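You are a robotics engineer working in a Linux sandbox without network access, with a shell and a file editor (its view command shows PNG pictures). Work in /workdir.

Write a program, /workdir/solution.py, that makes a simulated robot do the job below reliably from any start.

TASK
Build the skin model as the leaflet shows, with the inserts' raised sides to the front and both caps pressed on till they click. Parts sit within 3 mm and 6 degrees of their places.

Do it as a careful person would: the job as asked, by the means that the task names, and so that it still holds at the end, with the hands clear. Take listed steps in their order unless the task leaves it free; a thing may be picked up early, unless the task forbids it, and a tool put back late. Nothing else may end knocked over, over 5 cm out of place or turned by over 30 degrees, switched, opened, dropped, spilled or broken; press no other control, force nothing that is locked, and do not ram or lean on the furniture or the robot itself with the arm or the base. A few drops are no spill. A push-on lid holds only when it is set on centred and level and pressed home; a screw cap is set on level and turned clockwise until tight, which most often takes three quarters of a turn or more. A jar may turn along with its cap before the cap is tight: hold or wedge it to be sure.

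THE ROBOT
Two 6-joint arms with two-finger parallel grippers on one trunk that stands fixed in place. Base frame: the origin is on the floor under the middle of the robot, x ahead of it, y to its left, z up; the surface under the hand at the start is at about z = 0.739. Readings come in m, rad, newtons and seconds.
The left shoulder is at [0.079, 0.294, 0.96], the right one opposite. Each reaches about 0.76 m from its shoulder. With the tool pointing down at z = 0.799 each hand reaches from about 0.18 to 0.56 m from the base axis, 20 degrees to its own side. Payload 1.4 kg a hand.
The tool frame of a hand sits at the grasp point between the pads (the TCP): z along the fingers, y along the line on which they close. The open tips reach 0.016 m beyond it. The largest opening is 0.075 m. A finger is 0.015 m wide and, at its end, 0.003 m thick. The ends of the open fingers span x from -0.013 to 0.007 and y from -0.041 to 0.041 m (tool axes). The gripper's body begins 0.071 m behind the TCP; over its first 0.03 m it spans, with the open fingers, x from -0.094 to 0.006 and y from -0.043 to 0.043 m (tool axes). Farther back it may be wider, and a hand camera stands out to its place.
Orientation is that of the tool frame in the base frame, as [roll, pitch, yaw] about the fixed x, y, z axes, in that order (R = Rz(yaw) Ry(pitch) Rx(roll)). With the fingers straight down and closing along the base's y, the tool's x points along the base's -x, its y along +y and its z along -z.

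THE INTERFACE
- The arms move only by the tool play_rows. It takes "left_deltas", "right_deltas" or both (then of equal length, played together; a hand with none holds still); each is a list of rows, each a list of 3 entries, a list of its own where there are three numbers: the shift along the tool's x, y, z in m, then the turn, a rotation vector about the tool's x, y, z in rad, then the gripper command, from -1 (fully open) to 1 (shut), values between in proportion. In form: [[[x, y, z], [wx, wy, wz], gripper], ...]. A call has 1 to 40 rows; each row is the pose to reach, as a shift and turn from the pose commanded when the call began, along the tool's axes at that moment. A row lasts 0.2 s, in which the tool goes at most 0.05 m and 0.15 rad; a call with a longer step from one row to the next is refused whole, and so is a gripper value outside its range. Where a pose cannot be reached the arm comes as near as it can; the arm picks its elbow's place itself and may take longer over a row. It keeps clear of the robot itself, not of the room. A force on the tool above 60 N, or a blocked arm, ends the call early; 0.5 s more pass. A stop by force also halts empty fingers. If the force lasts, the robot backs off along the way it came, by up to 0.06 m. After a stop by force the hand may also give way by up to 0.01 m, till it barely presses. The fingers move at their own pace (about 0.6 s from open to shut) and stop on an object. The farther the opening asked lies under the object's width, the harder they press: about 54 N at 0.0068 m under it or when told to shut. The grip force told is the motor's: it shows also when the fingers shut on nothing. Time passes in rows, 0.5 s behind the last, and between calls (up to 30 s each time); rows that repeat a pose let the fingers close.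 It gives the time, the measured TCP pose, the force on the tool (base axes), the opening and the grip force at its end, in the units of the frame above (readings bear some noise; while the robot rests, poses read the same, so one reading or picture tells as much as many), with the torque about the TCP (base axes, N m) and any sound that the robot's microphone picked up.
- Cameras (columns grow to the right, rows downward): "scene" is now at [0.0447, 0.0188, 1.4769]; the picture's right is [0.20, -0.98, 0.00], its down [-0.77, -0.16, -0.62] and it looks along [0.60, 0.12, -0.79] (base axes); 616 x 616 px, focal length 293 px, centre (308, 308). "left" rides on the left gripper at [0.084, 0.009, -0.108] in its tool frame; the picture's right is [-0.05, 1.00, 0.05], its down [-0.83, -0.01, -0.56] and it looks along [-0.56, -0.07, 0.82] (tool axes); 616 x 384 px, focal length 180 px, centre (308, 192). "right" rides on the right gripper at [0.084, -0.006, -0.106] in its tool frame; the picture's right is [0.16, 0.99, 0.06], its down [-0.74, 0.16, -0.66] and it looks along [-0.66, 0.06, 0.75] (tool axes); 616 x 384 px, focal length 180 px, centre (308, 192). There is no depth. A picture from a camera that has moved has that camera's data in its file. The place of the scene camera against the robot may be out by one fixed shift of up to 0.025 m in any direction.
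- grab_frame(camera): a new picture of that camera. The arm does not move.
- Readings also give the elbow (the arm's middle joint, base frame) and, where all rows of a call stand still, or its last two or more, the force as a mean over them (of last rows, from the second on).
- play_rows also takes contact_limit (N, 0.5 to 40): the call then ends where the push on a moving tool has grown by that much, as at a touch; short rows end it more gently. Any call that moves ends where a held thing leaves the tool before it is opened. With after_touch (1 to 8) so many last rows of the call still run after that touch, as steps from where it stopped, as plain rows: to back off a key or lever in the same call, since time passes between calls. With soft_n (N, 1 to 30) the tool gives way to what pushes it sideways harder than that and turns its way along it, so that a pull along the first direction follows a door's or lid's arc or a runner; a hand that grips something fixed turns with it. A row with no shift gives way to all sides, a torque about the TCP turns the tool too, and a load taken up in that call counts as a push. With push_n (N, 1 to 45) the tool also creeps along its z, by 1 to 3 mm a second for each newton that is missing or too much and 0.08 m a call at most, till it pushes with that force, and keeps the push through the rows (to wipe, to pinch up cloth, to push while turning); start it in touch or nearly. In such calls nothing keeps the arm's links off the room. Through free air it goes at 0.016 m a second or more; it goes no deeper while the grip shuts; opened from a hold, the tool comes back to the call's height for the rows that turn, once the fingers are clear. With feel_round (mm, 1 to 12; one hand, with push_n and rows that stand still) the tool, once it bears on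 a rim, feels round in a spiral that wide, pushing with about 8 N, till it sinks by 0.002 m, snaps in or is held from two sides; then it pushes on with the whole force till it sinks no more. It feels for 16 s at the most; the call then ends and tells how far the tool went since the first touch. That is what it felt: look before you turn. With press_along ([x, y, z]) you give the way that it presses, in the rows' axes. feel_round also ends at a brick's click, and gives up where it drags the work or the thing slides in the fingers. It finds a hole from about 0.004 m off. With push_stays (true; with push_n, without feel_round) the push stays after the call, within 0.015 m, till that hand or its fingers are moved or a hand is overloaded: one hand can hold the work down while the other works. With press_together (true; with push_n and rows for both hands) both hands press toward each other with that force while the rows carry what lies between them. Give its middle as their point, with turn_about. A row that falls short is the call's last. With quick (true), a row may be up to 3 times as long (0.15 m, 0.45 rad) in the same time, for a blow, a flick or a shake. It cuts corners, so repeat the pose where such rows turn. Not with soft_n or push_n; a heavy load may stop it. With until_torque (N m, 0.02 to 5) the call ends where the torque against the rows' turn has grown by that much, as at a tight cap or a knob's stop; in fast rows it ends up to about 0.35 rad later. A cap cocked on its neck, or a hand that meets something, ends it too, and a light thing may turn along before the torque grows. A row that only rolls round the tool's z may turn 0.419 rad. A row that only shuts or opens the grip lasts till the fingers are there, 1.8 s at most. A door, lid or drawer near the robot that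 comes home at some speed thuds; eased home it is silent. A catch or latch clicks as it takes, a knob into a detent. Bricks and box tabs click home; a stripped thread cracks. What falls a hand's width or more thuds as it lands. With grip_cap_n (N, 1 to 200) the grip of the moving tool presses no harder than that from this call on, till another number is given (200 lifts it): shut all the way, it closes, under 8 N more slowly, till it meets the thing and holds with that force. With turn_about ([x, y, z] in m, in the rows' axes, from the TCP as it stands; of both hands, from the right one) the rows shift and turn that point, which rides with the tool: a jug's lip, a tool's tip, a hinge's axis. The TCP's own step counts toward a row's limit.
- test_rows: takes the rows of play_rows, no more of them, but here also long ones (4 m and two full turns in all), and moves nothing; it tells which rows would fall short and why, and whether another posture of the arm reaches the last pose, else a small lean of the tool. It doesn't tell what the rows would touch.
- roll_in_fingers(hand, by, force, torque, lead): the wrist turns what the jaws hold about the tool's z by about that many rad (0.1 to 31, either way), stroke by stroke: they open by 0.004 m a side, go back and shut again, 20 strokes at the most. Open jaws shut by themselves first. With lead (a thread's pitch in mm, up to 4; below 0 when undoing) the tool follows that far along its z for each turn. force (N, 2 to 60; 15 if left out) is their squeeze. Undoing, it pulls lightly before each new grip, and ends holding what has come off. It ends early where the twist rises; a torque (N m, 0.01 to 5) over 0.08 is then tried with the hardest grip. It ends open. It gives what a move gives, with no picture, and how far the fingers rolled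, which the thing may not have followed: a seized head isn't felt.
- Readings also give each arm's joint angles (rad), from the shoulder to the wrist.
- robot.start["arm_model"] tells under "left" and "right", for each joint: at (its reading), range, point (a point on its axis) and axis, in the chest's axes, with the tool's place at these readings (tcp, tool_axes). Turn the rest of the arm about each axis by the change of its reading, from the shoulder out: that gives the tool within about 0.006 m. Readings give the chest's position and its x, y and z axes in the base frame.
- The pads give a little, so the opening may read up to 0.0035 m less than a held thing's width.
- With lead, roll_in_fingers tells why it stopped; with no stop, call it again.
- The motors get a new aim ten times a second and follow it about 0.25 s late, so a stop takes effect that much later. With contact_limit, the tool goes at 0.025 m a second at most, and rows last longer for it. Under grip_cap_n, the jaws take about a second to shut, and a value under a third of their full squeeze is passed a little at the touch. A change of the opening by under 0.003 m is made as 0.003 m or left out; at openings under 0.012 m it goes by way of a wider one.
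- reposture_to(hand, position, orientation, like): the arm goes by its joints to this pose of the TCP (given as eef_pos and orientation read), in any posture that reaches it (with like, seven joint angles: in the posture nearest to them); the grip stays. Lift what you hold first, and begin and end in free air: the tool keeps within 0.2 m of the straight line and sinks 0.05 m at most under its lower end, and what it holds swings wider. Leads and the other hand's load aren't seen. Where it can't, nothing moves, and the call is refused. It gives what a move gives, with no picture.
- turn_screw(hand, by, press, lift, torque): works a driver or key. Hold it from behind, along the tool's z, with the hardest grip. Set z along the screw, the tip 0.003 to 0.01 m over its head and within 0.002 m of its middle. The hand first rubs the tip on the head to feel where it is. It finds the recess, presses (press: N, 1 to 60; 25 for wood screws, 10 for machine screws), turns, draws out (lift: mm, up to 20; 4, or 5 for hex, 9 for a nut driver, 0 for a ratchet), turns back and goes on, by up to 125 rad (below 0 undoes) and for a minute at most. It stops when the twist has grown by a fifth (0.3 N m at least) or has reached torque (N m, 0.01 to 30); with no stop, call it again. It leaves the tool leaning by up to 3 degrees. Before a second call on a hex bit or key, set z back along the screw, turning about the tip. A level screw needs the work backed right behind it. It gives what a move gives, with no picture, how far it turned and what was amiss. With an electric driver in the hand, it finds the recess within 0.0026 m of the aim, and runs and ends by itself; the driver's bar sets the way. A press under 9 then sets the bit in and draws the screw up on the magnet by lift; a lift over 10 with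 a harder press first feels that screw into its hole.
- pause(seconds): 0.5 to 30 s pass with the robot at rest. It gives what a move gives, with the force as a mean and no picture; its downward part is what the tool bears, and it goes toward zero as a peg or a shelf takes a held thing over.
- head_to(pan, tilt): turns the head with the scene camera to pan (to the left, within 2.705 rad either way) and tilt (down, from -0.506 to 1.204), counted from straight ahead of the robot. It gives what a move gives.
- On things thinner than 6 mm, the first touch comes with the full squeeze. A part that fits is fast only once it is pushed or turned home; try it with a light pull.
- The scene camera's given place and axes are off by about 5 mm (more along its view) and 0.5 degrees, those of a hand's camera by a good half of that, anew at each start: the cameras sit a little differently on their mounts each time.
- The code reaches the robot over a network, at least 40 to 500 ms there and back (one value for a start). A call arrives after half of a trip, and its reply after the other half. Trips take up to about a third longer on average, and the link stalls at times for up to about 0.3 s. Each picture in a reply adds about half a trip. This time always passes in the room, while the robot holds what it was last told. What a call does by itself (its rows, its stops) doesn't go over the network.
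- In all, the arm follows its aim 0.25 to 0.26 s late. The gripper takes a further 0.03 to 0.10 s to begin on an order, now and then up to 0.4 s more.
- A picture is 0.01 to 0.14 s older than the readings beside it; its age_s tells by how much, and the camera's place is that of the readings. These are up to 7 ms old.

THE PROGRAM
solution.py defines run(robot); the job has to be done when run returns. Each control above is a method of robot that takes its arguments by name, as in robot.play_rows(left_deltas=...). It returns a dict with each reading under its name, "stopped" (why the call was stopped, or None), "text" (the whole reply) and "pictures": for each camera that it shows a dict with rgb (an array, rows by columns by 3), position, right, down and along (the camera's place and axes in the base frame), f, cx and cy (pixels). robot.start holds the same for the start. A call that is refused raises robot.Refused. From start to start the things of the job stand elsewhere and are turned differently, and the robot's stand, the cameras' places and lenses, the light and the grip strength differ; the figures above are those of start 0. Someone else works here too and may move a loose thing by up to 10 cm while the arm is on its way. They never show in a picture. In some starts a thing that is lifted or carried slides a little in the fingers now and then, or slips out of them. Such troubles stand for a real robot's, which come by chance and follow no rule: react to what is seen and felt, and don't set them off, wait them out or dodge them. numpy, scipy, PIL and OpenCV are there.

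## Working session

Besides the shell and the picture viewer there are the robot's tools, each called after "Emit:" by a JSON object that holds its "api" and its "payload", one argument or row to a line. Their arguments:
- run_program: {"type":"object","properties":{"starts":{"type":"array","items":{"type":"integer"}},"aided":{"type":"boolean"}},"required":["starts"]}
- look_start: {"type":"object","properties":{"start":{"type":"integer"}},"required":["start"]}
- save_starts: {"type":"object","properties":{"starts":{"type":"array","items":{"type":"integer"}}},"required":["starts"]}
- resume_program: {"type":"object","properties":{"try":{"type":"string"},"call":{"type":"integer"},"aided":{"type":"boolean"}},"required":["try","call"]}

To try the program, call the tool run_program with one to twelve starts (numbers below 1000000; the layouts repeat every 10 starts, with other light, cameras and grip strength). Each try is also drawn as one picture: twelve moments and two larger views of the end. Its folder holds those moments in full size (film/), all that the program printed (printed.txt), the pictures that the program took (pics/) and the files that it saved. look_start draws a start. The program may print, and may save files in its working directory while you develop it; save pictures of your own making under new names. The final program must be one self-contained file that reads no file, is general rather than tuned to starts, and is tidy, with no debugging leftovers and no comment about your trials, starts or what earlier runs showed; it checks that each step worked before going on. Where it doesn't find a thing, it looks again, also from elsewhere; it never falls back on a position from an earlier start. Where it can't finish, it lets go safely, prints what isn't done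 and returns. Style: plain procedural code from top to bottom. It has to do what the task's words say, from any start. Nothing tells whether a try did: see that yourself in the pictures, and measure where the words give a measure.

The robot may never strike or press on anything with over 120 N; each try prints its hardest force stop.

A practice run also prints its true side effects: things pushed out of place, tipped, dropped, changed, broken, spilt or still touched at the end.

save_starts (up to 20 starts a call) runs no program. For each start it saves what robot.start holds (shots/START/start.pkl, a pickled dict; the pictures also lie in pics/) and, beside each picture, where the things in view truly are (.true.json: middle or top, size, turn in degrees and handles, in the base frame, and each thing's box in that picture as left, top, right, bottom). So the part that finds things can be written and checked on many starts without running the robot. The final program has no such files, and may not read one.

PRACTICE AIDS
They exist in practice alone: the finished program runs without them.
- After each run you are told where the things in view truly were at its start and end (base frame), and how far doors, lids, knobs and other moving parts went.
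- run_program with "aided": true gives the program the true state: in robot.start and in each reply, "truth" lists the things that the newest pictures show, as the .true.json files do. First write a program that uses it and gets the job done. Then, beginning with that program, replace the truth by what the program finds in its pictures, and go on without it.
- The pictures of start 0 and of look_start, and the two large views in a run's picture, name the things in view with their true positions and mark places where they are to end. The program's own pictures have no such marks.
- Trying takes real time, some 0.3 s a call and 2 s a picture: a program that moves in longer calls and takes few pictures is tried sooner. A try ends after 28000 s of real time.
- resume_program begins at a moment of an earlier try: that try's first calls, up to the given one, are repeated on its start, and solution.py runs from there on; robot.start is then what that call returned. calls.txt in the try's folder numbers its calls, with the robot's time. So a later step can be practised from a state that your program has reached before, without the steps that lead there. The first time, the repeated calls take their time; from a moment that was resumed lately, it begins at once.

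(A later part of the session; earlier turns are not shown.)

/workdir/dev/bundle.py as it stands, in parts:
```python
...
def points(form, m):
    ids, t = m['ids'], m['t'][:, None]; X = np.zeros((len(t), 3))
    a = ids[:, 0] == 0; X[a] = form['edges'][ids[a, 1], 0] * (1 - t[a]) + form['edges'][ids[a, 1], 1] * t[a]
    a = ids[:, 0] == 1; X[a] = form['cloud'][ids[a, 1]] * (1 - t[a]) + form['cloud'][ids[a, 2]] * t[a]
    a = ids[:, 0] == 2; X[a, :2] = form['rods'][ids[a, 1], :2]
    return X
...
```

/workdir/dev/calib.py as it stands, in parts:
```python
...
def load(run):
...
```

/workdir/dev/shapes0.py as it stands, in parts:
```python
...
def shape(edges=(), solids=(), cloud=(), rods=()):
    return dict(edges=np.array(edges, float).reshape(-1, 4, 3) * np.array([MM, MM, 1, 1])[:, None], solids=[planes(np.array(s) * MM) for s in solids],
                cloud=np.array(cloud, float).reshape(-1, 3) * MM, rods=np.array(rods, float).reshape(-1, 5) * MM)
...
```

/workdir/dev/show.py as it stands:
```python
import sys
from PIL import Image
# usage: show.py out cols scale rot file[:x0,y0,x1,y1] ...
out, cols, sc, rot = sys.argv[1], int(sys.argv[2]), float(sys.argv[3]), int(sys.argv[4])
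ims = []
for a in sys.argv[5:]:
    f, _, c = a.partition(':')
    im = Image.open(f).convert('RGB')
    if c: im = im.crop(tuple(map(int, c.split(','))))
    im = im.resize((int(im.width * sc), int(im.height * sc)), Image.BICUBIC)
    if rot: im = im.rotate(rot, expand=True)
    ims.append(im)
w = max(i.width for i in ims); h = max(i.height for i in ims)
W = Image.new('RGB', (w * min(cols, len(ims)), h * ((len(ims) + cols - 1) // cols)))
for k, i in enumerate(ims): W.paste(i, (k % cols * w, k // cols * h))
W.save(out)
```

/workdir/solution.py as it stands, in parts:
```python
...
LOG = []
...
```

View /workdir/tmp/a.png

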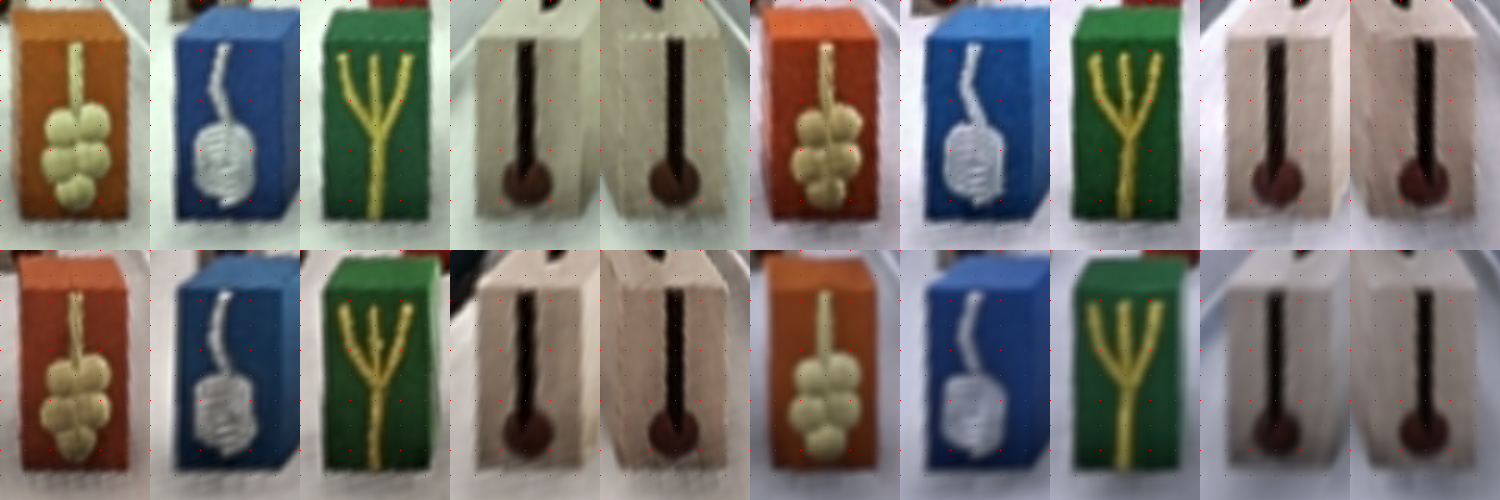

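```bash
cd /workdir && cat > src/a_geom.py <<'EOF'
"""Builds the skin model: layers onto the stand's pins, inserts into the dermis, caps on top.

One Kalman filter holds the poses of all parts together with the errors of the arms and cameras.
It is fed by fitting the parts' outlines to the pictures. One hand works while the other watches.
"""
from itertools import product
from types import SimpleNamespace

import cv2
import numpy as np
from scipy.spatial import ConvexHull
from scipy.spatial.transform import Rotation

MM = 0.001
DEG = np.pi / 180
UP = np.array([0., 0, 1])
HANDS = ('left', 'right')
OTHER = {'left': 'right', 'right': 'left'}
SIDE = {'left': 1, 'right': -1}


class Mishap(Exception):
    """A step did not work out."""


# ---------------------------------------------------------------- poses (4 x 4 matrices)

def turn(vector):
    return cv2.Rodrigues(np.array(vector, float))[0]


def pose(place=(0, 0, 0), rotation=np.eye(3)):
    T = np.eye(4)
    T[:3, :3], T[:3, 3] = rotation, place
    return T


def shifted(x=0., y=0., z=0.):
    return pose((x, y, z))


def turned(x=0., y=0., z=0.):
    return pose(rotation=turn((x, y, z)))


def inverse(T):
    return pose(-T[:3, :3].T @ T[:3, 3], T[:3, :3].T)


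def from_six(six):
    return pose(six[:3], turn(six[3:6]))


def to_six(T):
    return np.r_[T[:3, 3], Rotation.from_matrix(T[:3, :3]).as_rotvec()]


def apply(T, points):
    return np.asarray(points) @ T[:3, :3].T + T[:3, 3]


def adjoint(T):
    R, (x, y, z) = T[:3, :3], T[:3, 3]
    A = np.zeros((6, 6))
    A[:3, :3], A[3:, 3:], A[:3, 3:] = R, R, np.array([[0, -z, y], [z, 0, -x], [-y, x, 0]]) @ R
    return A


def norm(vectors):
    return np.linalg.norm(vectors, axis=-1)


def unit(vectors):
    return vectors / np.maximum(norm(vectors), 1e-12)[..., None]


def heading(T):
    return np.arctan2(T[1, 0], T[0, 0])


def tilt(T):
    return np.arccos(np.clip(T[2, 2], -1, 1))


def wrap(angle):
    return (angle + np.pi) % (2 * np.pi) - np.pi


def ramp(values):
    return np.clip(values, 0, 1)
EOF
cat > src/b_parts.py <<'EOF'
# ---------------------------------------------------------------- the kit
# Measures are in mm at the kit's nominal size. A part's frame sits in the middle of its underside,
# with x to the right as seen from the front, y to the back and z up.

LAYERS = ('muscle', 'fat', 'dermis', 'epidermis')
HAIRS = ('right hair', 'left hair')
INSERTS = ('nerve ending', 'sweat gland', 'oil gland') + HAIRS
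CAPS = ('mole', 'pimple')
PARTS = ('stand',) + LAYERS + CAPS + INSERTS
STEPS = LAYERS[:3] + INSERTS + LAYERS[3:] + CAPS

PINS = ((-45, 12), (45, 12))
PIN_TOP = 132
HAIR_TOP = 82
SEAT = {'muscle': (0, 0, 19.8), 'fat': (0, 0, 37.8), 'dermis': (0, 0, 67.8), 'epidermis': (0, 0, 109.8),
        'left hair': (-60, -15.8, 71.8), 'oil gland': (-30, -15.8, 71.8), 'sweat gland': (0, -15.8, 71.8),
        'right hair': (30, -15.8, 71.8), 'nerve ending': (60, -15.8, 71.8),
        'mole': (-45, 12, 123.8), 'pimple': (45, 12, 123.8)}
# Half length, half depth, height.
SIZE = {'stand': (110, 60, 19.8), 'muscle': (80, 26, 18), 'fat': (80, 26, 30), 'dermis': (80, 26, 42),
        'epidermis': (80, 26, 14), **dict.fromkeys(INSERTS, (10.8, 6.35, 37.2)),
        **dict.fromkeys(CAPS, (10.75, 10.75, 15.5))}
# Hue and its spread, then the ranges of saturation and of brightness.
COLOUR = {'stand': (203, 180, 0, 1, 0, 0.45), 'muscle': (0, 16, 0.42, 1, 0.25, 1), 'fat': (52, 13, 0.35, 1, 0.3, 1),
          'dermis': (-2, 20, 0.14, 0.52, 0.25, 1), 'epidermis': (29, 12, 0.22, 0.68, 0.3, 1),
          'oil gland': (25, 16, 0.42, 1, 0.25, 1), 'sweat gland': (213, 22, 0.36, 1, 0.3, 1),
          'nerve ending': (125, 35, 0.28, 1, 0.2, 1), **dict.fromkeys(HAIRS, (35, 22, 0.13, 0.36, 0.25, 1)),
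          'mole': (12, 25, 0.2, 1, 0, 0.38), 'pimple': (0, 15, 0.42, 1, 0.4, 1), 'fingers': (0, 180, 0, 1, 0, 0.35)}
# Points on a face that are lighter, and points that are darker: they tell which way round a part is.
GLAND = ((0, -1, 0), [(-3.5, -8, 12), (3.5, -8, 12)], [(-6, -7, 28), (6, -7, 28)])
PATTERN = {'stand': (UP, [(x, -40, 20) for x in range(-60, 61, 10)], [(x, 40, 20) for x in range(-60, 61, 10)]),
           'oil gland': GLAND, 'sweat gland': GLAND,
           'nerve ending': ((0, -1, 0), [(-5, -7.5, 27), (5, -7.5, 27)], [(-5.5, -7, 10), (5.5, -7, 10)]),
           **dict.fromkeys(HAIRS, ((0, -1, 0), [(-7, -7, 22), (7, -7, 22)], [(0, -8, 7), (0, -7.5, 22)])),
           **{name: (UP, [(x, -1, SIZE[name][2]) for x, _ in PINS], [(*pin, SIZE[name][2]) for pin in PINS])
              for name in LAYERS}}


def box(x0, x1, y0, y1, z0, z1):
    return np.array(list(product((x0, x1), (y0, y1), (z0, z1))), float)


def planes(points):
    return np.unique(ConvexHull(points).equations.round(7), axis=0)


def oblong(x, y):
    return [(-x, -y), (x, -y), (x, y), (-x, y)]


def circle(x, y, radius, corners=10):
    angles = np.arange(corners) * 2 * np.pi / corners
    return np.c_[x + radius * np.cos(angles), y + radius * np.sin(angles)]


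def walls(plan, height, top=True, bottom=True, upright=True):
    """The edges of a prism, each as its two ends and the normals of its two faces."""
    starts = np.array(plan, float)
    ends = np.roll(starts, -1, 0)
    normals = np.c_[unit((ends - starts)[:, ::-1] * [1, -1]), np.zeros(len(starts))]
    edges = []
    for k, (p, q) in enumerate(zip(starts, ends)):
        edges += top * [[(*p, height), (*q, height), normals[k], UP]]
        edges += bottom * [[(*p, 0), (*q, 0), normals[k], -UP]]
        edges += upright * [[(*p, 0), (*p, height), normals[k], normals[k - 1]]]
    return edges


def skin(corners):
    """Points all over the faces of a box."""
    low, high = corners.min(0), corners.max(0)
    grid = np.array(list(product(*[np.linspace(a, b, int((b - a) / 5) + 2) for a, b in zip(low, high)])))
    return grid[((grid == low) | (grid == high)).any(1)]


def make_shape(name):
    """Sharp edges, a rounded hull and upright rods for the cameras; solids and a skin for what is in the way."""
    x, y, height = SIZE[name]
    whole = box(-x, x, -y, y, 0, height)
    edges, hull, rods, solids = walls(oblong(x, y), height), [], [], [whole]
    if name == 'stand':
        ball = [(*p, 4.2 * np.sin(a)) for a in np.linspace(-1.5, 1.5, 9) for p in circle(0, 0, 4.2 * np.cos(a), 16)]
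        hull = [corner + p for corner in box(4.2 - x, x - 4.2, 4.2 - y, y - 4.2, 7, height - 4.2) for p in ball]
        edges, solids = [], [box(2 - x, x - 2, 2 - y, y - 2, 5, height - 2)]
        rods = [(*pin, height + 8, PIN_TOP - 5, 3) for pin in PINS]
    elif name in CAPS:
        rings = [(x, 0)] + [(x * np.cos(a), 7.5 + (height - 7.5) * np.sin(a)) for a in np.linspace(0, 1.5, 7)]
        hull = [(*p, z) for radius, z in rings for p in circle(0, 0, radius, 24)]
        edges, solids = [], [np.array([(*p, z) for r, z in ((10, 1), (10, 8), (6, 13)) for p in circle(0, 0, r)])]
    elif name in HAIRS:
        rods = [(0, 0, height + 2, HAIR_TOP - 7, 2.3)]
    elif name == 'dermis':
        slots = np.arange(-60, 61, 30)
        half = [(9, -y), (9, -22.9), (11.6, -22.9), (11.6, -8.6)]
        front = [(slot + dx, dy) for slot in slots for dx, dy in [(-a, b) for a, b in half] + half[::-1]]
        edges = walls(oblong(x, y)[:1] + front + oblong(x, y)[1:], height, bottom=False, upright=False)
        edges += walls(oblong(x, y), height, top=False)
        edges += [[(slot + 9 * s, -y, 4), (slot + 9 * s, -y, height), (0, -1, 0), (-s, 0, 0)]
                  for slot in slots for s in (-1, 1)]
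        solids = [box(-x, x, -8.6, y, 0, height), box(-x, x, -y, y, 0, 4)]
        solids += [box(a, b, -y, back, 0, height) for width, back in ((11.6, y), (9, -22.9))
                   for a, b in zip(np.r_[-x, slots + width], np.r_[slots - width, x])]
    if name in LAYERS:
        holes = [(*pin, 3.8) for pin in PINS] + [(*SEAT[hair][:2], 3.4) for hair in HAIRS if name == 'epidermis']
        for hole in holes:
            edges += walls(circle(*hole)[::-1], height, upright=False)
    posts = [box(a - r, a + r, b - r, b + r, height, top + 6) for a, b, _, top, r in rods]
    return SimpleNamespace(edges=np.array(edges, float).reshape(-1, 4, 3) * np.array([[MM], [MM], [1], [1]]),
                           hull=np.reshape(hull, (-1, 3)) * MM, rods=np.reshape(rods, (-1, 5)) * MM,
                           solids=[planes(solid * MM) for solid in solids], posts=[planes(post * MM) for post in posts],
                           corners=whole * MM, middle=np.array([0, 0, height / 2]) * MM,
                           skin=np.concatenate([skin(corners) for corners in [whole] + posts]) * MM)


SHAPE = {name: make_shape(name) for name in PARTS}

# The gripper in the tool's frame. A finger's sections: x of its back and of its front, thickness, z.
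FINGER = ((-7, 6, 2.5, 16), (-28, 7, 7, -15), (-78, 8, 28, -66))
FINGER_BLOCKS = [np.array([(x, y, z) for *xs, thick, z in FINGER[k:k + 2] for x in xs for y in (0, thick)]) * MM
                 for k in (0, 1)]
# Each block with the share of the opening by which it moves sideways: fingers, body, wrist, camera.
GRIPPER = [(block * [1, side, 1], side / 2) for side in (-1, 1) for block in FINGER_BLOCKS] + [
    (box(-94, 7, -46, 46, -105, -66) * MM, 0), (box(-80, -8, -36, 36, -230, -105) * MM, 0),
    (box(65, 115, -28, 28, -150, -98) * MM, 0)]
GRIPPER_SOLIDS = [(planes(block), share) for block, share in GRIPPER]
TIP = 16 * MM
WIDEST = 75 * MM
# The outline of the open fingers as their own camera sees it.
FINGER_RIM = np.array([(7, 59.5, -52), (7, 44.5, -15), (5, 39.3, 16), (-6, 37.5, 16), (-45, 37.5, -35)]) * MM
FINGER_FACES = ((0, 1, 0), (0, 1, 0), (-0.3, -0.1, 1), (-1, -0.1, 0.7))
SHAPE['fingers'] = SimpleNamespace(
    edges=np.array([np.array([p, q, out, (0.1, 0, -0.1)]) * [1, side, 1] for side in (-1, 1)
                    for p, q, out in zip(FINGER_RIM, FINGER_RIM[1:], FINGER_FACES)]), hull=[], rods=[])
EOF
cat > src/c_arm.py <<'EOF'
# ---------------------------------------------------------------- the arms' geometry

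SHOULDER = {hand: np.array([0.06, 0.3 * SIDE[hand], 0.96]) for hand in HANDS}
JOINT_POINTS = np.array([(0, 0, 0), (0.02, 0, 0), (0.02, 0, 0.264), (0.265, 0, 0.324),
                         (0.339, 0, 0.324), (0.339, 0, 0.324)])
JOINT_AXES = np.eye(3)[[2, 1, 1, 1, 2, 0]]
JOINT_LOW = np.array([-2, -1.4, -1.03, -1.5, -1.5, -2.02])
JOINT_HIGH = np.array([2, 2, 1.4, 1.5, 1.5, 2.02])
AHEAD = np.array([[0., 0, 1], [0, 1, 0], [-1, 0, 0]])
WRIST_TO_TOOL = np.array([0.044, 0, 0.1663])


def tool_at(hand, joints):
    """The tool's pose at these joint angles, and the twist of each joint."""
    T, twists = pose(SHOULDER[hand]), []
    for point, axis, angle in zip(JOINT_POINTS, JOINT_AXES, joints):
        twists.append(adjoint(T @ pose(point))[:, 3:] @ axis)
        T = T @ pose(point, turn(axis * angle)) @ pose(-point)
    return T @ pose(JOINT_POINTS[-1], AHEAD) @ pose(WRIST_TO_TOOL), np.array(twists).T


def joints_for(hand, T):
    x, y, z = apply(T, -WRIST_TO_TOOL) - SHOULDER[hand]
    swing = np.arctan2(y, x)
    wrist = turn((0, 0, -swing)) @ T[:3, :3] @ AHEAD.T
    droop = np.arctan2(-wrist[2, 0], wrist[0, 0])
    out, up = np.hypot(x, y) - 0.02 - 0.074 * np.cos(droop), z + 0.074 * np.sin(droop)
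    upper, fore = 0.264, np.hypot(0.245, 0.06)
    bend = np.arccos(np.clip((out ** 2 + up ** 2 - upper ** 2 - fore ** 2) / (2 * upper * fore), -1, 1))
    shoulder = np.arctan2(out, up) - np.arctan2(fore * np.sin(bend), upper + fore * np.cos(bend))
    elbow = bend - np.arctan2(0.245, 0.06)
    return np.array([swing, shoulder, elbow, droop - shoulder - elbow,
                     np.arcsin(np.clip(wrist[1, 0], -1, 1)), np.arctan2(-wrist[1, 2], wrist[1, 1])])


def joint_room(hand, T):
    """How far the nearest joint is from its limit at this pose; below zero it is out of reach."""
    joints = joints_for(hand, T)
    return np.minimum(joints - JOINT_LOW, JOINT_HIGH - joints).min()


def pointing(tips, yaw, pitch):
    """The tool's pose with the fingertips here, facing toward yaw, the fingers tipped forward from straight down."""
    return pose(tips) @ turned(z=yaw) @ turned(y=np.pi - pitch) @ shifted(z=-TIP)
EOF
cat > src/d_belief.py <<'EOF'
# ---------------------------------------------------------------- what is believed, and how surely
# Frames form a tree. Each has six unknowns; so have each arm's joint errors and the sundries
# (the kit's size, and by how much each camera shifts an edge toward its darker side).

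CAMERAS = ('scene camera', 'left camera', 'right camera')
FRAMES = ('table',) + HANDS + CAMERAS + PARTS
NUMBERS = ('left joints', 'right joints', 'sundries')
SLOT = {name: slice(6 * k, 6 * k + 6) for k, name in enumerate(FRAMES + NUMBERS)}
UNKNOWNS = 6 * len(SLOT)


def spread(shift, angle):
    """Standard deviations from mm and degrees, one for all axes or one for each."""
    return np.r_[np.ones(3) * shift * MM, np.ones(3) * angle * DEG]


ARM_PLAY = spread(1.2, 0.3)


def new_world(robot):
    w = SimpleNamespace(robot=robot, cov=np.zeros((UNKNOWNS, UNKNOWNS)), local={}, parent={}, joints={}, opening={},
                        numbers={name: np.zeros(6) for name in NUMBERS}, random=np.random.default_rng(0))
    read(w, robot.start)
    w.numbers['sundries'][:4] = 0.96, 0.2, 0.2, 0.2
    w.cov[SLOT['sundries'], SLOT['sundries']] = np.diag([0.03, 0.15, 0.15, 0.15, 0, 0]) ** 2
    believe(w, 'table', None, shifted(z=0.739), spread((0, 0, 8), 0))
    for hand in HANDS:
        joints = SLOT[hand + ' joints']
        w.cov[joints, joints] = np.diag([0.025, 0.02, 0.025, 0.03, 0.045, 0.055]) ** 2
        believe(w, hand, None, np.eye(4), ARM_PLAY)
        mount = inverse(where(w, hand)) @ camera_pose(robot.start['pictures'][hand])
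        believe(w, hand + ' camera', hand, mount, spread(3, 0.35))
    return w


def read(w, reply):
    for hand in HANDS:
        rotation = Rotation.from_euler('xyz', reply[hand + '_orientation']).as_matrix()
        w.joints[hand] = joints_for(hand, pose(reply[hand + '_eef_pos'], rotation))
        w.opening[hand] = reply[hand + '_gripper_width']


def camera_pose(picture):
    axes = np.array([picture['right'], picture['down'], picture['along']]).T
    return pose(picture['position'], Rotation.from_matrix(axes).as_matrix())


def scale(w):
    return w.numbers['sundries'][0]


def frame(w, name):
    """A frame's pose in the base frame, and the twist that each unknown gives it."""
    T, J = np.eye(4), np.zeros((6, UNKNOWNS))
    if name in HANDS:
        T, J[:, SLOT[name + ' joints']] = tool_at(name, w.joints[name] + w.numbers[name + ' joints'])
    elif w.parent[name]:
        T, J = frame(w, w.parent[name])
    T = T @ w.local[name]
    J[:, SLOT[name]] = adjoint(T)
    return T, J


def where(w, name, seen_from=None):
    T = frame(w, name)[0]
    return inverse(where(w, seen_from)) @ T if seen_from else T


def relative(w, name, seen_from):
    """One frame's pose in another, and the twist in its own axes that each unknown gives it."""
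    (T, J), (base, base_J) = frame(w, name), frame(w, seen_from)
    return inverse(base) @ T, adjoint(inverse(T)) @ (J - base_J)


def loosen(w, name, deviations, about=None):
    """Makes a pose less sure, along the parent's axes or about a frame given in the parent's."""
    about = pose(w.local[name][:3, 3]) if about is None else about
    A = adjoint(inverse(w.local[name]) @ about) * deviations
    w.cov[SLOT[name], SLOT[name]] += A @ A.T


def believe(w, name, parent, T, deviations, about=None):
    w.parent[name], w.local[name] = parent, T
    w.cov[SLOT[name]] = w.cov[:, SLOT[name]] = 0
    loosen(w, name, deviations, about)


def forget(w, name):
    w.local.pop(name, None)
    w.parent.pop(name, None)


def shake(w, hand, amount):
    """The play in an arm settles anew as it moves."""
    kept, slot = np.exp(-amount), SLOT[hand]
    w.local[hand] = from_six(kept * to_six(w.local[hand]))
    w.cov[slot] *= kept
    w.cov[:, slot] *= kept
    w.cov[slot, slot] += (1 - kept ** 2) * np.diag(ARM_PLAY ** 2)


def nudge(w, change):
    for name in w.local:
        w.local[name] = w.local[name] @ from_six(change[SLOT[name]])
    for name in NUMBERS:
        w.numbers[name] = w.numbers[name] + change[SLOT[name]]


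def accept(w, fit):
    """Takes a fitted outline into the belief."""
    gain = w.cov @ np.linalg.solve(fit.before, fit.slopes).T
    change = gain @ fit.change
    aim = where(w, fit.frame, fit.camera) @ from_six(fit.slopes @ change)
    nudge(w, change)
    for _ in range(2):
        nudge(w, gain[:, :6] @ to_six(inverse(where(w, fit.frame, fit.camera)) @ aim))
    w.cov -= gain @ (fit.before - fit.after) @ gain.T
    w.cov = (w.cov + w.cov.T) / 2


def known(w):
    return [name for name in PARTS if name in w.local and w.parent[name] in w.local]


def held_by(w, hand):
    return next((name for name in known(w) if w.parent[name] == hand), None)


def middle(w, name):
    return apply(where(w, name), SHAPE[name].middle * scale(w))


def table_height(w):
    return w.local['table'][2, 3]
EOF
cat > src/e_see.py <<'EOF'
# ---------------------------------------------------------------- fitting outlines to pictures

def make_view(camera, picture):
    rgb = np.asarray(picture['rgb'], np.float32)
    view = SimpleNamespace(camera=camera, f=picture['f'], centre=np.array([picture['cx'], picture['cy']]) - 0.5,
                           size=np.array(rgb.shape[1::-1]), rgb=cv2.GaussianBlur(rgb, (0, 0), 0.5), maps={})
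    rows, columns = np.mgrid[0:rgb.shape[0]:4, 0:rgb.shape[1]:4].reshape(2, -1)
    downward = rays(view, np.c_[columns, rows]) @ camera_pose(picture)[2, :3] < -0.45
    sample = view.rgb[rows, columns]
    grey = (sample.min(1) > 110) & (sample.max(1) < 250) & (np.ptp(sample, axis=1) < 0.3 * sample.max(1))
    sample = np.r_[sample[grey & downward if (grey & downward).sum() > 200 else grey], [(1, 1, 1)]]
    white = np.median(unit(sample), axis=0)
    view.hsv = cv2.cvtColor(np.float32(ramp(view.rgb * white.max() / white / 255)), cv2.COLOR_RGB2HSV)
    dy, dx = np.gradient(view.rgb, axis=(0, 1))
    grain = np.dstack([(dx * dx - dy * dy).sum(2), 2 * (dx * dy).sum(2)])
    view.grain = grain / (cv2.dilate((dx * dx + dy * dy).sum(2), np.ones((3, 3)))[..., None] + 100)
    return view


def rays(view, spots):
    return unit(np.c_[(spots - view.centre) / view.f, np.ones(len(spots))])


def project(view, points):
    return view.centre + view.f * points[..., :2] / np.maximum(points[..., 2:], 1e-3)


def pixels(image, spots, how=cv2.INTER_LINEAR):
    grid = np.float32(spots).reshape(len(spots), -1, 2)
    return cv2.remap(image, grid, None, how, borderMode=cv2.BORDER_REPLICATE).reshape(spots.shape[:-1] + image.shape[2:])


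def likeness(view, name):
    """How well each pixel's colour suits the part, from 0 to 1."""
    if name not in view.maps:
        hue, width, pale, rich, dark, light = COLOUR[name]
        h, s, v = cv2.split(view.hsv)
        view.maps[name] = (ramp(1 + (width - np.abs((h - hue + 180) % 360 - 180)) / 10)
                           * ramp((2 * s + 0.02) / (pale + 0.01) - 1) * ramp(1 + (rich - s) / 0.15)
                           * ramp((2 * v + 0.02) / (dark + 0.01) - 1) * ramp(1 + (light - v) / 0.15))
    return view.maps[name]


def cues(view, name, blur):
    """Blurred maps of the edges' directions and of the borders of the part's colour."""
    if blur not in view.maps:
        view.maps[blur] = cv2.GaussianBlur(view.grain, (0, 0), blur) * (1 + 0.9 * blur)
    if (name, blur) not in view.maps:
        dy, dx = np.gradient(cv2.GaussianBlur(likeness(view, name), (0, 0), blur) * (0.7 + 2.3 * blur))
        view.maps[name, blur] = np.dstack([view.maps[blur], -dx, -dy])
    return view.maps[name, blur]


def agreement(view, name, marks, spots, blur):
    """How well the marks suit the picture at each set of spots."""
    x, y = marks['normal'].T
    wanted = np.float32(np.c_[x * x - y * y, 2 * x * y, x * marks['rim'], y * marks['rim']])
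    return np.minimum(np.einsum('smc,mc->sm', pixels(cues(view, name, blur), spots), wanted), 1.6).mean(1)


def select(marks, which):
    return {key: values[which] for key, values in marks.items()}


def outline(view, shape, T, size, step=1.5):
    """Marks along the lines that a shape shows, where T is its pose in the camera's frame."""
    eye = inverse(T)[:3, 3] / size
    starts, ends, one, two = shape.edges.transpose(1, 0, 2)
    faces_one, faces_two = ((eye - starts) * one).sum(1) > 0, ((eye - starts) * two).sum(1) > 0
    lines = [np.c_[starts, ends, one + two, faces_one ^ faces_two, np.zeros(len(starts))][faces_one | faces_two]]
    if len(shape.hull):
        seen = apply(T, shape.hull * size)
        axis = unit(seen.mean(0))
        side = unit(np.cross(axis, [0.3, 0.9, 0.1]))
        flat = seen @ np.c_[side, np.cross(axis, side)] / (seen @ axis)[:, None]
        starts = shape.hull[cv2.convexHull(np.float32(1000 * flat), returnPoints=False)[:, 0]]
        ends = np.roll(starts, -1, 0)
        out = unit(np.cross(ends - starts, starts - eye))
        out *= np.sign(((starts - shape.hull.mean(0)) * out).sum(1))[:, None]
        lines.append(np.c_[starts, ends, out, np.ones(len(out)), np.zeros(len(out))])
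    lines += [[(x, y, low, x, y, high, 1, 0, 0, 0, radius)] for x, y, low, high, radius in shape.rods]
    lines = np.concatenate(lines)
    starts, ends = lines[:, :3] * size, lines[:, 3:6] * size
    lengths = np.minimum(norm(project(view, apply(T, ends)) - project(view, apply(T, starts))), 250) / step
    along = np.arange(0.5, lengths.sum())
    line = np.searchsorted(np.cumsum(lengths), along)
    point = ends[line] + ((np.cumsum(lengths)[line] - along) / lengths[line])[:, None] * (starts - ends)[line]
    seen = apply(T, point)
    across = unit(np.cross(seen, (ends - starts)[line] @ T[:3, :3].T))
    across *= np.where((across * (lines[line, 6:9] @ T[:3, :3].T)).sum(1) < 0, -1, 1)[:, None]
    spot = project(view, seen)
    marks = dict(point=point, seen=seen, spot=spot, normal=unit(across[:, :2]), rim=lines[line, 9] > 0, line=line,
                 width=lines[line, 10] * size * view.f / np.maximum(seen[:, 2] * norm(across[:, :2]), 1e-3))
    return select(marks, (seen[:, 2] > 0.02) & (spot > 4).all(1) & (spot < view.size - 5).all(1))


def screens(w, camera, name):
    """The other solids that may hide a part from a camera, each as planes in the camera's frame."""
    solids = []
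    for other in known(w):
        if other != name:
            T = where(w, camera, other)
            slack = -0.5 * MM if 'stand' in (name, w.parent.get(name)) and w.parent[other] == 'stand' else 0.5 * MM
            solids += [(solid * [1, 1, 1, scale(w)] - [0, 0, 0, slack]) @ T
                       for solid in SHAPE[other].solids + SHAPE[other].posts]
    for hand in HANDS:
        T = where(w, camera, hand)
        solids += [(solid - [0, 0, 0, 1.5 * MM]) @ shifted(y=-share * w.opening[hand]) @ T
                   for solid, share in GRIPPER_SOLIDS]
    return solids


def in_sight(points, solids):
    clear = np.ones(len(points), bool)
    for solid in solids:
        slope = solid[:, :3] @ points.T
        crossing = -solid[:, 3:] / np.where(np.abs(slope) < 1e-12, 1e-12, slope)
        clear &= np.where(slope < 0, crossing, 0).max(0) >= np.where(slope < 0, 1, crossing).min(0)
    return clear


def visible_marks(view, name, T, size, solids, step=1.5):
    marks = outline(view, SHAPE[name], T, size, step)
    if name == 'fingers':
        return marks
    own = [(solid * [1, 1, 1, size] + [0, 0, 0, 0.05 * MM]) @ inverse(T) for solid in SHAPE[name].solids]
    return select(marks, in_sight(marks['seen'], solids + own))


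def measure(view, marks, reach):
    """For each mark: how far off the picture's edge lies, how strong it is, and how much darker it gets outward."""
    half = int(2 * (reach + 2 + marks['width'].max()))
    along = np.arange(-half, half + 1) / 2
    spots = marks['spot'][:, None] + along[:, None] * marks['normal'][:, None]
    side = marks['normal'][:, None, ::-1] * [1, -1]
    profile = sum(pixels(view.rgb, spots + k * side, cv2.INTER_CUBIC) for k in (-0.8, 0, 0.8)) / 3
    power = norm(cv2.GaussianBlur(np.gradient(profile, 0.5, axis=1), (5, 1), 0.8))
    for k in np.flatnonzero(marks['width']):
        width = max(marks['width'][k], 1)
        power[k] = np.sqrt(np.interp(along - width, along, power[k]) * np.interp(along + width, along, power[k]))
    peaks = (power >= np.roll(power, 1, 1)) & (power >= np.roll(power, -1, 1)) & (np.abs(along) <= reach)
    k = np.clip((power * peaks * np.exp(-(along / reach) ** 2)).argmax(1), 3, len(along) - 4)
    each = np.arange(len(k))
    before, top, after = power[each, k - 1], power[each, k], power[each, k + 1]
    offset = along[k] + 0.25 * np.clip((after - before) / np.maximum(2 * top - before - after, 1e-6), -1, 1)
    inside, outside = profile[each, k - 3], profile[each, k + 3]
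    share = unit(inside - outside) ** 2
    darkening = np.tanh(3 * (share * (inside - outside) / (np.abs(inside + outside) + 20)).sum(1))
    return offset, top * peaks[each, k], darkening * (marks['width'] == 0)


def mark_slopes(view, marks, T, size, normal):
    """How far each mark moves along a normal with the part's twist and with its size."""
    seen, point = marks['seen'], marks['point']
    slope = view.f / seen[:, 2:] * np.c_[normal, -(normal * seen[:, :2]).sum(1) / seen[:, 2]] @ T[:3, :3]
    return np.c_[slope, np.cross(point, slope), (slope * point).sum(1) / size]


def search(w, view, name, marks, T, root):
    """Tries poses within what is believed, from coarse to fine; gives the best in standard deviations."""
    marks = select(marks, slice(None, None, 1 + len(marks['line']) // 160))
    motion = mark_slopes(view, marks, T, scale(w), marks['normal']) @ root[:7]
    _, sway, axes = np.linalg.svd(motion / np.sqrt(len(motion) / 2), full_matrices=False)
    point = marks['point']
    moves = np.stack([root[:3, k] + np.cross(root[3:6, k], point) + point * root[6, k] for k in range(8)])
    moves = np.float32(moves @ T[:3, :3].T)
    best = w.random.normal(size=(int(np.clip(100 * sway[0], 100, 1200)), 8)) * (sway > 0.7) @ axes
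    best[:len(best) // 5] = 0
    tries = best
    for blur in [blur for blur in (8, 8, 4, 4, 2, 2, 1, 1) if blur < max(sway[0], 1.5)]:
        steps = w.random.normal(size=(300, 8)) * np.minimum(0.6 * blur / (sway + 1e-9), 0.5) * (sway > 0.3)
        tries = np.r_[tries, best[w.random.integers(len(best), size=300)] + steps @ axes]
        spots = project(view, np.float32(marks['seen']) + np.tensordot(np.float32(tries), moves, 1))
        merit = agreement(view, name, marks, spots, blur) - 0.008 * (tries ** 2).sum(1)
        tries = best = tries[np.argsort(-merit)[:15]]
    return best[0]


def match(w, view, name, solids=None):
    """Fits a part's outline near its believed pose. Gives None where too little of it is in sight."""
    carrier = w.parent[view.camera] if name == 'fingers' else name
    start, twists = relative(w, carrier, view.camera)
    extras = [0, 1 + CAMERAS.index(view.camera)]
    slopes = np.r_[twists, np.eye(UNKNOWNS)[SLOT['sundries']][extras]]
    before = slopes @ w.cov @ slopes.T + np.diag(np.r_[spread(0.8 * norm(start[:3, 3]), 0.08), 0.001, 0.04] ** 2)
    root = np.linalg.cholesky(before)
    solids = screens(w, view.camera, name) if solids is None else solids
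    marks = visible_marks(view, name, start, scale(w), solids)
    if len(marks['line']) < 12:
        return None
    best = search(w, view, name, marks, start, root)
    for reach in (3, 2, 1.5, 1.5):
        change = root @ best
        T = start @ from_six(change)
        size, bias = w.numbers['sundries'][extras] + change[6:]
        marks = visible_marks(view, name, T, size, solids)
        if len(marks['line']) < 12:
            return None
        offset, strength, darkening = measure(view, marks, reach)
        motion = np.c_[mark_slopes(view, marks, T, size, marks['normal']), darkening] @ root
        trust = strength ** 2 / (strength ** 2 + 64) / (0.09 + 0.02 * np.bincount(marks['line'])[marks['line']])
        wanted = offset - bias * darkening + motion @ best
        for tolerance in (0.8, 0.6, 0.45, 0.45):
            weight = trust / (1 + ((wanted - motion @ best) / (tolerance * reach)) ** 2) ** 2
            information = motion.T @ (motion * weight[:, None]) + np.eye(8)
            best = np.linalg.solve(information, motion.T @ (weight * wanted))
    hits = (np.abs(wanted - motion @ best) < 0.8) * ramp(strength / 3 - 0.7)
    inner = (marks['spot'] - 1.8 * marks['normal'])[marks['rim']]
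    colour = pixels(likeness(view, name), inner).mean() if len(inner) > 5 else 0.5
    return SimpleNamespace(frame=carrier, camera=view.camera, slopes=slopes, before=before, change=root @ best,
                           after=root @ np.linalg.solve(information, root.T), pose=start @ from_six(root @ best),
                           marks=marks, support=hits.mean(), colour=colour, surprise=norm(best))


def sound(fit):
    return fit is not None and fit.support > 0.55 and fit.support + fit.colour > 1 and fit.surprise < 6
EOF
grep -n "sign\|bias" dev/bundle.py | head
```

```text
16:bias = {k: 0. for k in idx}; T0 = [dict(d[1]) for d in D]
27:                pol = np.sign((pixels(v['rgb'], m['uv'] + 1.5 * m['n']) - pixels(v['rgb'], m['uv'] - 1.5 * m['n'])).sum(1)) * (m['width'] == 0)
28:                off = off - pol * bias[i, v['cam']]
41:        for c in ('left', 'right', 'scene'): bias[i, c] += d[idx[i, c]]
43:print({k: round(float(x), 2) for k, x in bias.items() if x})
```

```bash
cd /workdir && cat > src/f_move.py <<'EOF'
# ---------------------------------------------------------------- moving
# Friction keeps each joint short of its command. That lag is learnt for either way and added to the command.

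USUAL_LAG = np.array([4, 15, 11, 8, 7, 6]) / 1000
PARKED = {hand: pointing((0.25, 0.5 * SIDE[hand], 0.98), 0, 0) for hand in HANDS}


def take_over_arms(w):
    w.command, w.grip, w.lag, w.heard = dict(w.joints), dict.fromkeys(HANDS, -1.), {}, ''
    for hand in HANDS:
        w.lag[hand] = np.array([-USUAL_LAG, USUAL_LAG])


def as_read(w, hand, T):
    """The joint readings at which the tool truly has this pose."""
    return joints_for(hand, T @ inverse(w.local[hand])) - w.numbers[hand + ' joints']


def room(w, hand, T):
    """How far the nearest joint is from its limit at this pose; below zero it is out of reach."""
    joints = as_read(w, hand, T)
    return np.minimum(joints - JOINT_LOW, JOINT_HIGH - joints).min()


def play(w, hand, commands, **options):
    """Plays commanded joint angles as rows; tells whether the call was stopped."""
    before = w.joints[hand]
    for first in range(0, len(commands), 40):
        batch = commands[first:first + 40]
        back = inverse(tool_at(hand, w.command[hand])[0])
        steps = [to_six(back @ tool_at(hand, command)[0]).tolist() for command in batch]
        reply = w.robot.play_rows(**{hand + '_deltas': [[six[:3], six[3:], w.grip[hand]] for six in steps]}, **options)
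        read(w, reply)
        w.command[hand] = w.joints[hand] if reply['stopped'] else batch[-1]
        w.heard += reply['text']
        if reply['stopped']:
            break
    shake(w, hand, norm(w.joints[hand] - before) / 0.5)
    return bool(reply['stopped'])


def set_grip(w, hand, opening):
    w.grip[hand] = float(np.clip(1 - 2 * opening / WIDEST, -1, 1))


def grip(w, hand, opening):
    set_grip(w, hand, opening)
    play(w, hand, [w.command[hand]] * 3)


def move(w, hand, *goals, pace=25 * MM, touching=False):
    """Takes the tool through these poses in straight lines, at most by pace in a row."""
    path, start = [w.joints[hand]], where(w, hand)
    for goal in goals:
        one, two = joints_for(hand, start), joints_for(hand, goal)
        rows = int(1.5 * max(norm(goal[:3, 3] - start[:3, 3]) / pace, norm(two - one) / min(6 * pace, 0.1))) + 1
        for share in np.arange(1, rows + 1) / rows:
            share = share * share * (3 - 2 * share)
            T = tool_at(hand, one + share * (two - one))[0]
            T[:3, 3] = start[:3, 3] + share * (goal[:3, 3] - start[:3, 3])
            path.append(np.clip(as_read(w, hand, T), JOINT_LOW, JOINT_HIGH))
        start = goal
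    lead, way, commands = w.command[hand] - path[0], np.zeros(6), []
    needed = touching | (np.ptp(path, axis=0) > 0.0007)
    for last, joints in zip(path, path[1:]):
        way = np.where(needed & (joints != last), np.sign(joints - last), way)
        lead = np.select([way < 0, way > 0], list(w.lag[hand]), lead)
        commands += [joints + lead] if commands else [last + lead, joints + lead]
    if not play(w, hand, commands + commands[-1:] * 2) and not touching:
        lag = np.clip(w.command[hand] - w.joints[hand], -2 * USUAL_LAG - 0.04, 2 * USUAL_LAG + 0.04)
        w.lag[hand] = np.where([way < 0, way > 0], lag, w.lag[hand])


def settle(w, hand, goal, tolerance=0.4 * MM):
    for _ in range(6):
        error = to_six(inverse(goal) @ where(w, hand))
        if norm(error[:3]) + 0.04 * norm(error[3:]) < tolerance:
            break
        move(w, hand, goal, pace=10 * MM)
EOF
cat > dev/build.py <<'EOF'
import sys, glob
# usage: build.py [extra files...]   -> solution.py ; 'final' = src only
parts = [open(f).read().strip('\n') for f in sorted(glob.glob('/workdir/src/*.py'))]
parts += [open(f).read().strip('\n') for f in sys.argv[1:]]
open('/workdir/solution.py', 'w').write('\n\n\n'.join(parts) + '\n')
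EOF
cat > dev/ex4.py <<'EOF'
import pickle
np.set_printoptions(precision=2, suppress=True, linewidth=200)
def run(robot):
    w = new_world(robot); take_over_arms(w); LOG = [('start', robot.start)]
    def grab(c, tag):
        r = robot.grab_frame(camera=c); LOG.append((tag, c, r, dict(w.joints), dict(w.opening)))
    try:
        for h in HANDS: move(w, h, PARKED[h])
        robot.head_to(pan=0.1, tilt=0.95)
        grab('scene', 'over')
        for h in HANDS:
            move(w, h, pointing((0.3, 0.25 * SIDE[h], 0.85), -SIDE[h] * 80 * DEG, 0)); grab(h, 'fingers')
            move(w, h, pointing((0.45, 0.08 + 0.26 * SIDE[h], 0.91), -SIDE[h] * 10 * DEG, 0)); grab(h, 'high')
            move(w, h, pointing((0.56, 0.08 + 0.26 * SIDE[h], 0.89), -SIDE[h] * 10 * DEG, 10 * DEG)); grab(h, 'far')
            if h == 'left':
                move(w, h, pointing((0.6, 0.2, 0.98), 0, 45 * DEG)); grab(h, 'leaf')
            move(w, h, pointing((0.3, 0.3 * SIDE[h], 0.93), 0, 10 * DEG))
        h = 'right'; G = pointing((0.32, 0, 0.9), 0, 18 * DEG); out = []
        for k in range(4):
            goal = G @ from_six(w.random.normal(size=6) * spread(1.5, 0.7)); e = []
            for it in range(4):
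                move(w, h, goal, pace=10 * MM); e.append(norm(to_six(inverse(goal) @ where(w, h))[:3]) / MM)
            move(w, h, shifted(z=-0.004) @ goal, pace=2 * MM)
            out.append((np.array(e), (where(w, h) - goal)[:3, 3] / MM, w.lag[h].ravel() * 1000))
        LOG.append(('ctl', out))
    finally:
        pickle.dump(LOG, open('log.pkl', 'wb'))
EOF
python dev/build.py dev/ex4.py && time python -c "import solution"
```

```text
real	0m0.463s
user	0m0.585s
sys	0m0.036s
```

Emit:
{"api": "run_program", "payload": {
  "starts": [28],
  "aided": true
}}

```text
start 28: the program ran to its end; ended at 112 s after 41 calls; force stops 0; side effects: none; picture: runs/007_start28/film.png
truly, at the start (base frame, m): skin model stand middle [0.514, 0.04, 0.799], turned -88.0 degrees; muscle layer middle [0.512, 0.312, 0.749], turned -93.0 degrees; fat layer middle [0.593, 0.306, 0.755], turned -95.0 degrees; dermis layer middle [0.675, 0.301, 0.76], turned -93.0 degrees; epidermis layer middle [0.666, -0.272, 0.747], turned -94.0 degrees; hair follicle insert middle [0.588, -0.193, 0.779], turned -89.0 degrees; oil gland insert middle [0.504, -0.338, 0.758], turned -96.0 degrees; sweat gland insert middle [0.509, -0.239, 0.758], turned -96.0 degrees; hair follicle insert middle [0.581, -0.342, 0.779], turned -94.0 degrees; nerve ending insert middle [0.506, -0.289, 0.758], turned -95.0 degrees; mole cap middle [0.586, -0.243, 0.748], turned -93.0 degrees; pimple cap middle [0.583, -0.293, 0.748], turned -93.0 degrees; blue plug middle [0.469, -0.489, 0.743], turned 82.0 degrees; blue plug middle [0.469, -0.515, 0.743], turned 81.0 degrees; yellow plug middle [0.495, -0.473, 0.743], turned 83.0 degrees; yellow plug middle [0.494, -0.532, 0.743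], turned -65.0 degrees
truly, at the end (base frame, m): skin model stand middle [0.514, 0.04, 0.799], turned -88.0 degrees; muscle layer middle [0.512, 0.312, 0.749], turned -93.0 degrees; fat layer middle [0.593, 0.306, 0.755], turned -95.0 degrees; dermis layer middle [0.675, 0.301, 0.76], turned -93.0 degrees; epidermis layer middle [0.666, -0.272, 0.747], turned -94.0 degrees; hair follicle insert middle [0.588, -0.193, 0.779], turned -89.0 degrees; oil gland insert middle [0.504, -0.338, 0.758], turned -96.0 degrees; sweat gland insert middle [0.509, -0.239, 0.758], turned -96.0 degrees; hair follicle insert middle [0.581, -0.342, 0.779], turned -94.0 degrees; nerve ending insert middle [0.506, -0.289, 0.758], turned -95.0 degrees; mole cap middle [0.586, -0.243, 0.748], turned -93.0 degrees; pimple cap middle [0.583, -0.293, 0.748], turned -93.0 degrees; layer tray middle [0.593, 0.306, 0.743], turned -94.0 degrees; insert tray middle [0.584, -0.268, 0.743], turned -93.0 degrees
```

```bash
cd /workdir && python - <<'EOF'
import pickle, numpy as np
np.set_printoptions(precision=2, suppress=True, linewidth=200)
L=pickle.load(open('runs/007_start28/log.pkl','rb'))
for o in L[-1][1]: print(*o)
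EOF
ls runs/007_start28/pics; P=runs/007_start28/pics; python dev/show.py tmp/a.png 3 0.9 180 $(ls $P/*.png | grep -v scene | tail -7)
```

```text
[5.63 2.55 0.66 0.7 ] [ 0.63  0.2  -3.75] [ -3.43 -10.09  -4.63  -4.52  -4.02  -3.04   0.58   6.23   6.96  -2.2    8.09   0.16]
[3.88 1.57 2.91 2.99] [-1.07 -2.32 -6.32] [-3.43 -9.43 -2.99  1.58 -2.05 -2.04  1.43 12.18 -1.84  1.01  3.81  4.02]
[3.56 2.36 2.39 0.7 ] [ 0.2  -0.77 -5.67] [-3.04 -9.35 -5.12 -1.89 -2.05 -2.29  0.66 10.87  4.26 -0.87  3.3   2.99]
[1.65 1.35 2.05 1.11] [ 0.09  0.94 -2.01] [-0.83 -6.86 -4.38 -5.8  -7.54 -2.63  2.32 10.27  9.73 -0.5   3.6   8.57]
000_left.json
000_left.png
000_right.json
000_right.png
000_scene.json
000_scene.png
005_scene.json
005_scene.png
008_left.json
008_left.png
011_left.json
011_left.png
014_left.json
014_left.png
017_left.json
017_left.png
022_right.json
022_right.png
025_right.json
025_right.png
027_right.json
027_right.png
```

View /workdir/tmp/a.png

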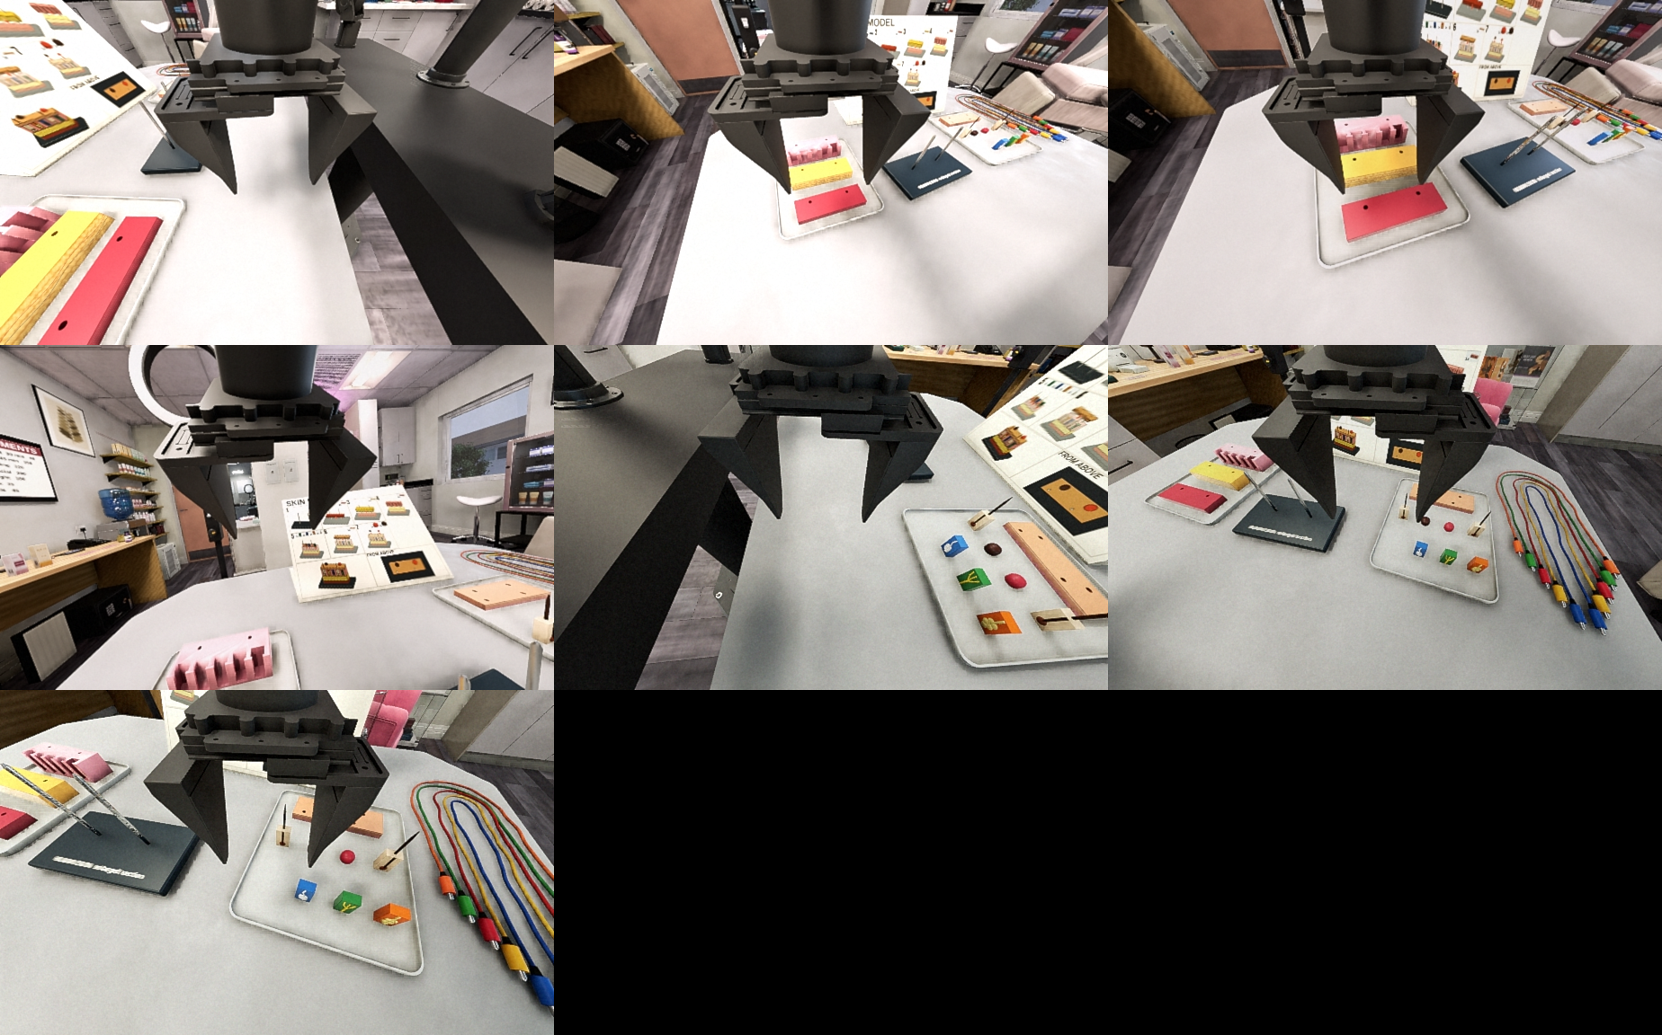

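```bash
cd /workdir && cat > dev/ex5.py <<'EOF'
import pickle
def run(robot):
    w = new_world(robot); take_over_arms(w); LOG = []
    try:
        move(w, 'left', PARKED['left'])
        h = 'right'; move(w, h, pointing((0.32, 0, 0.88), 0, 18 * DEG))
        c0 = w.joints[h].copy()
        seq = list(range(0, 30)) + list(range(30, -30, -1)) + list(range(-30, 30)) + list(range(30, -30, -4)) + list(range(-30, 30, 4))
        for k in seq:
            c = c0 + k * 0.001 * np.array([0.6, 1, -1, 0.8, 0.8, 0.8])
            play(w, h, [c]); LOG.append((c - c0, w.joints[h] - c0))
        for amp in (1, 1, 1, 1, 1.5, 1.5, 1.5, 1.5):
            c = c0 + w.random.normal(size=6) * 0.003
            play(w, h, [c + amp * USUAL_LAG * (1 - k / 12) * (-1) ** k for k in range(13)]); LOG.append((c - c0, w.joints[h] - c0))
    finally:
        pickle.dump(LOG, open('log.pkl', 'wb'))
EOF
python dev/build.py dev/ex5.py; python -c "import matplotlib; print(matplotlib.__version__)"
```

```text
Traceback (most recent call last):
  File "<string>", line 1, in <module>
    import matplotlib; print(matplotlib.__version__)
    ^^^^^^^^^^^^^^^^^
ModuleNotFoundError: No module named 'matplotlib'
```

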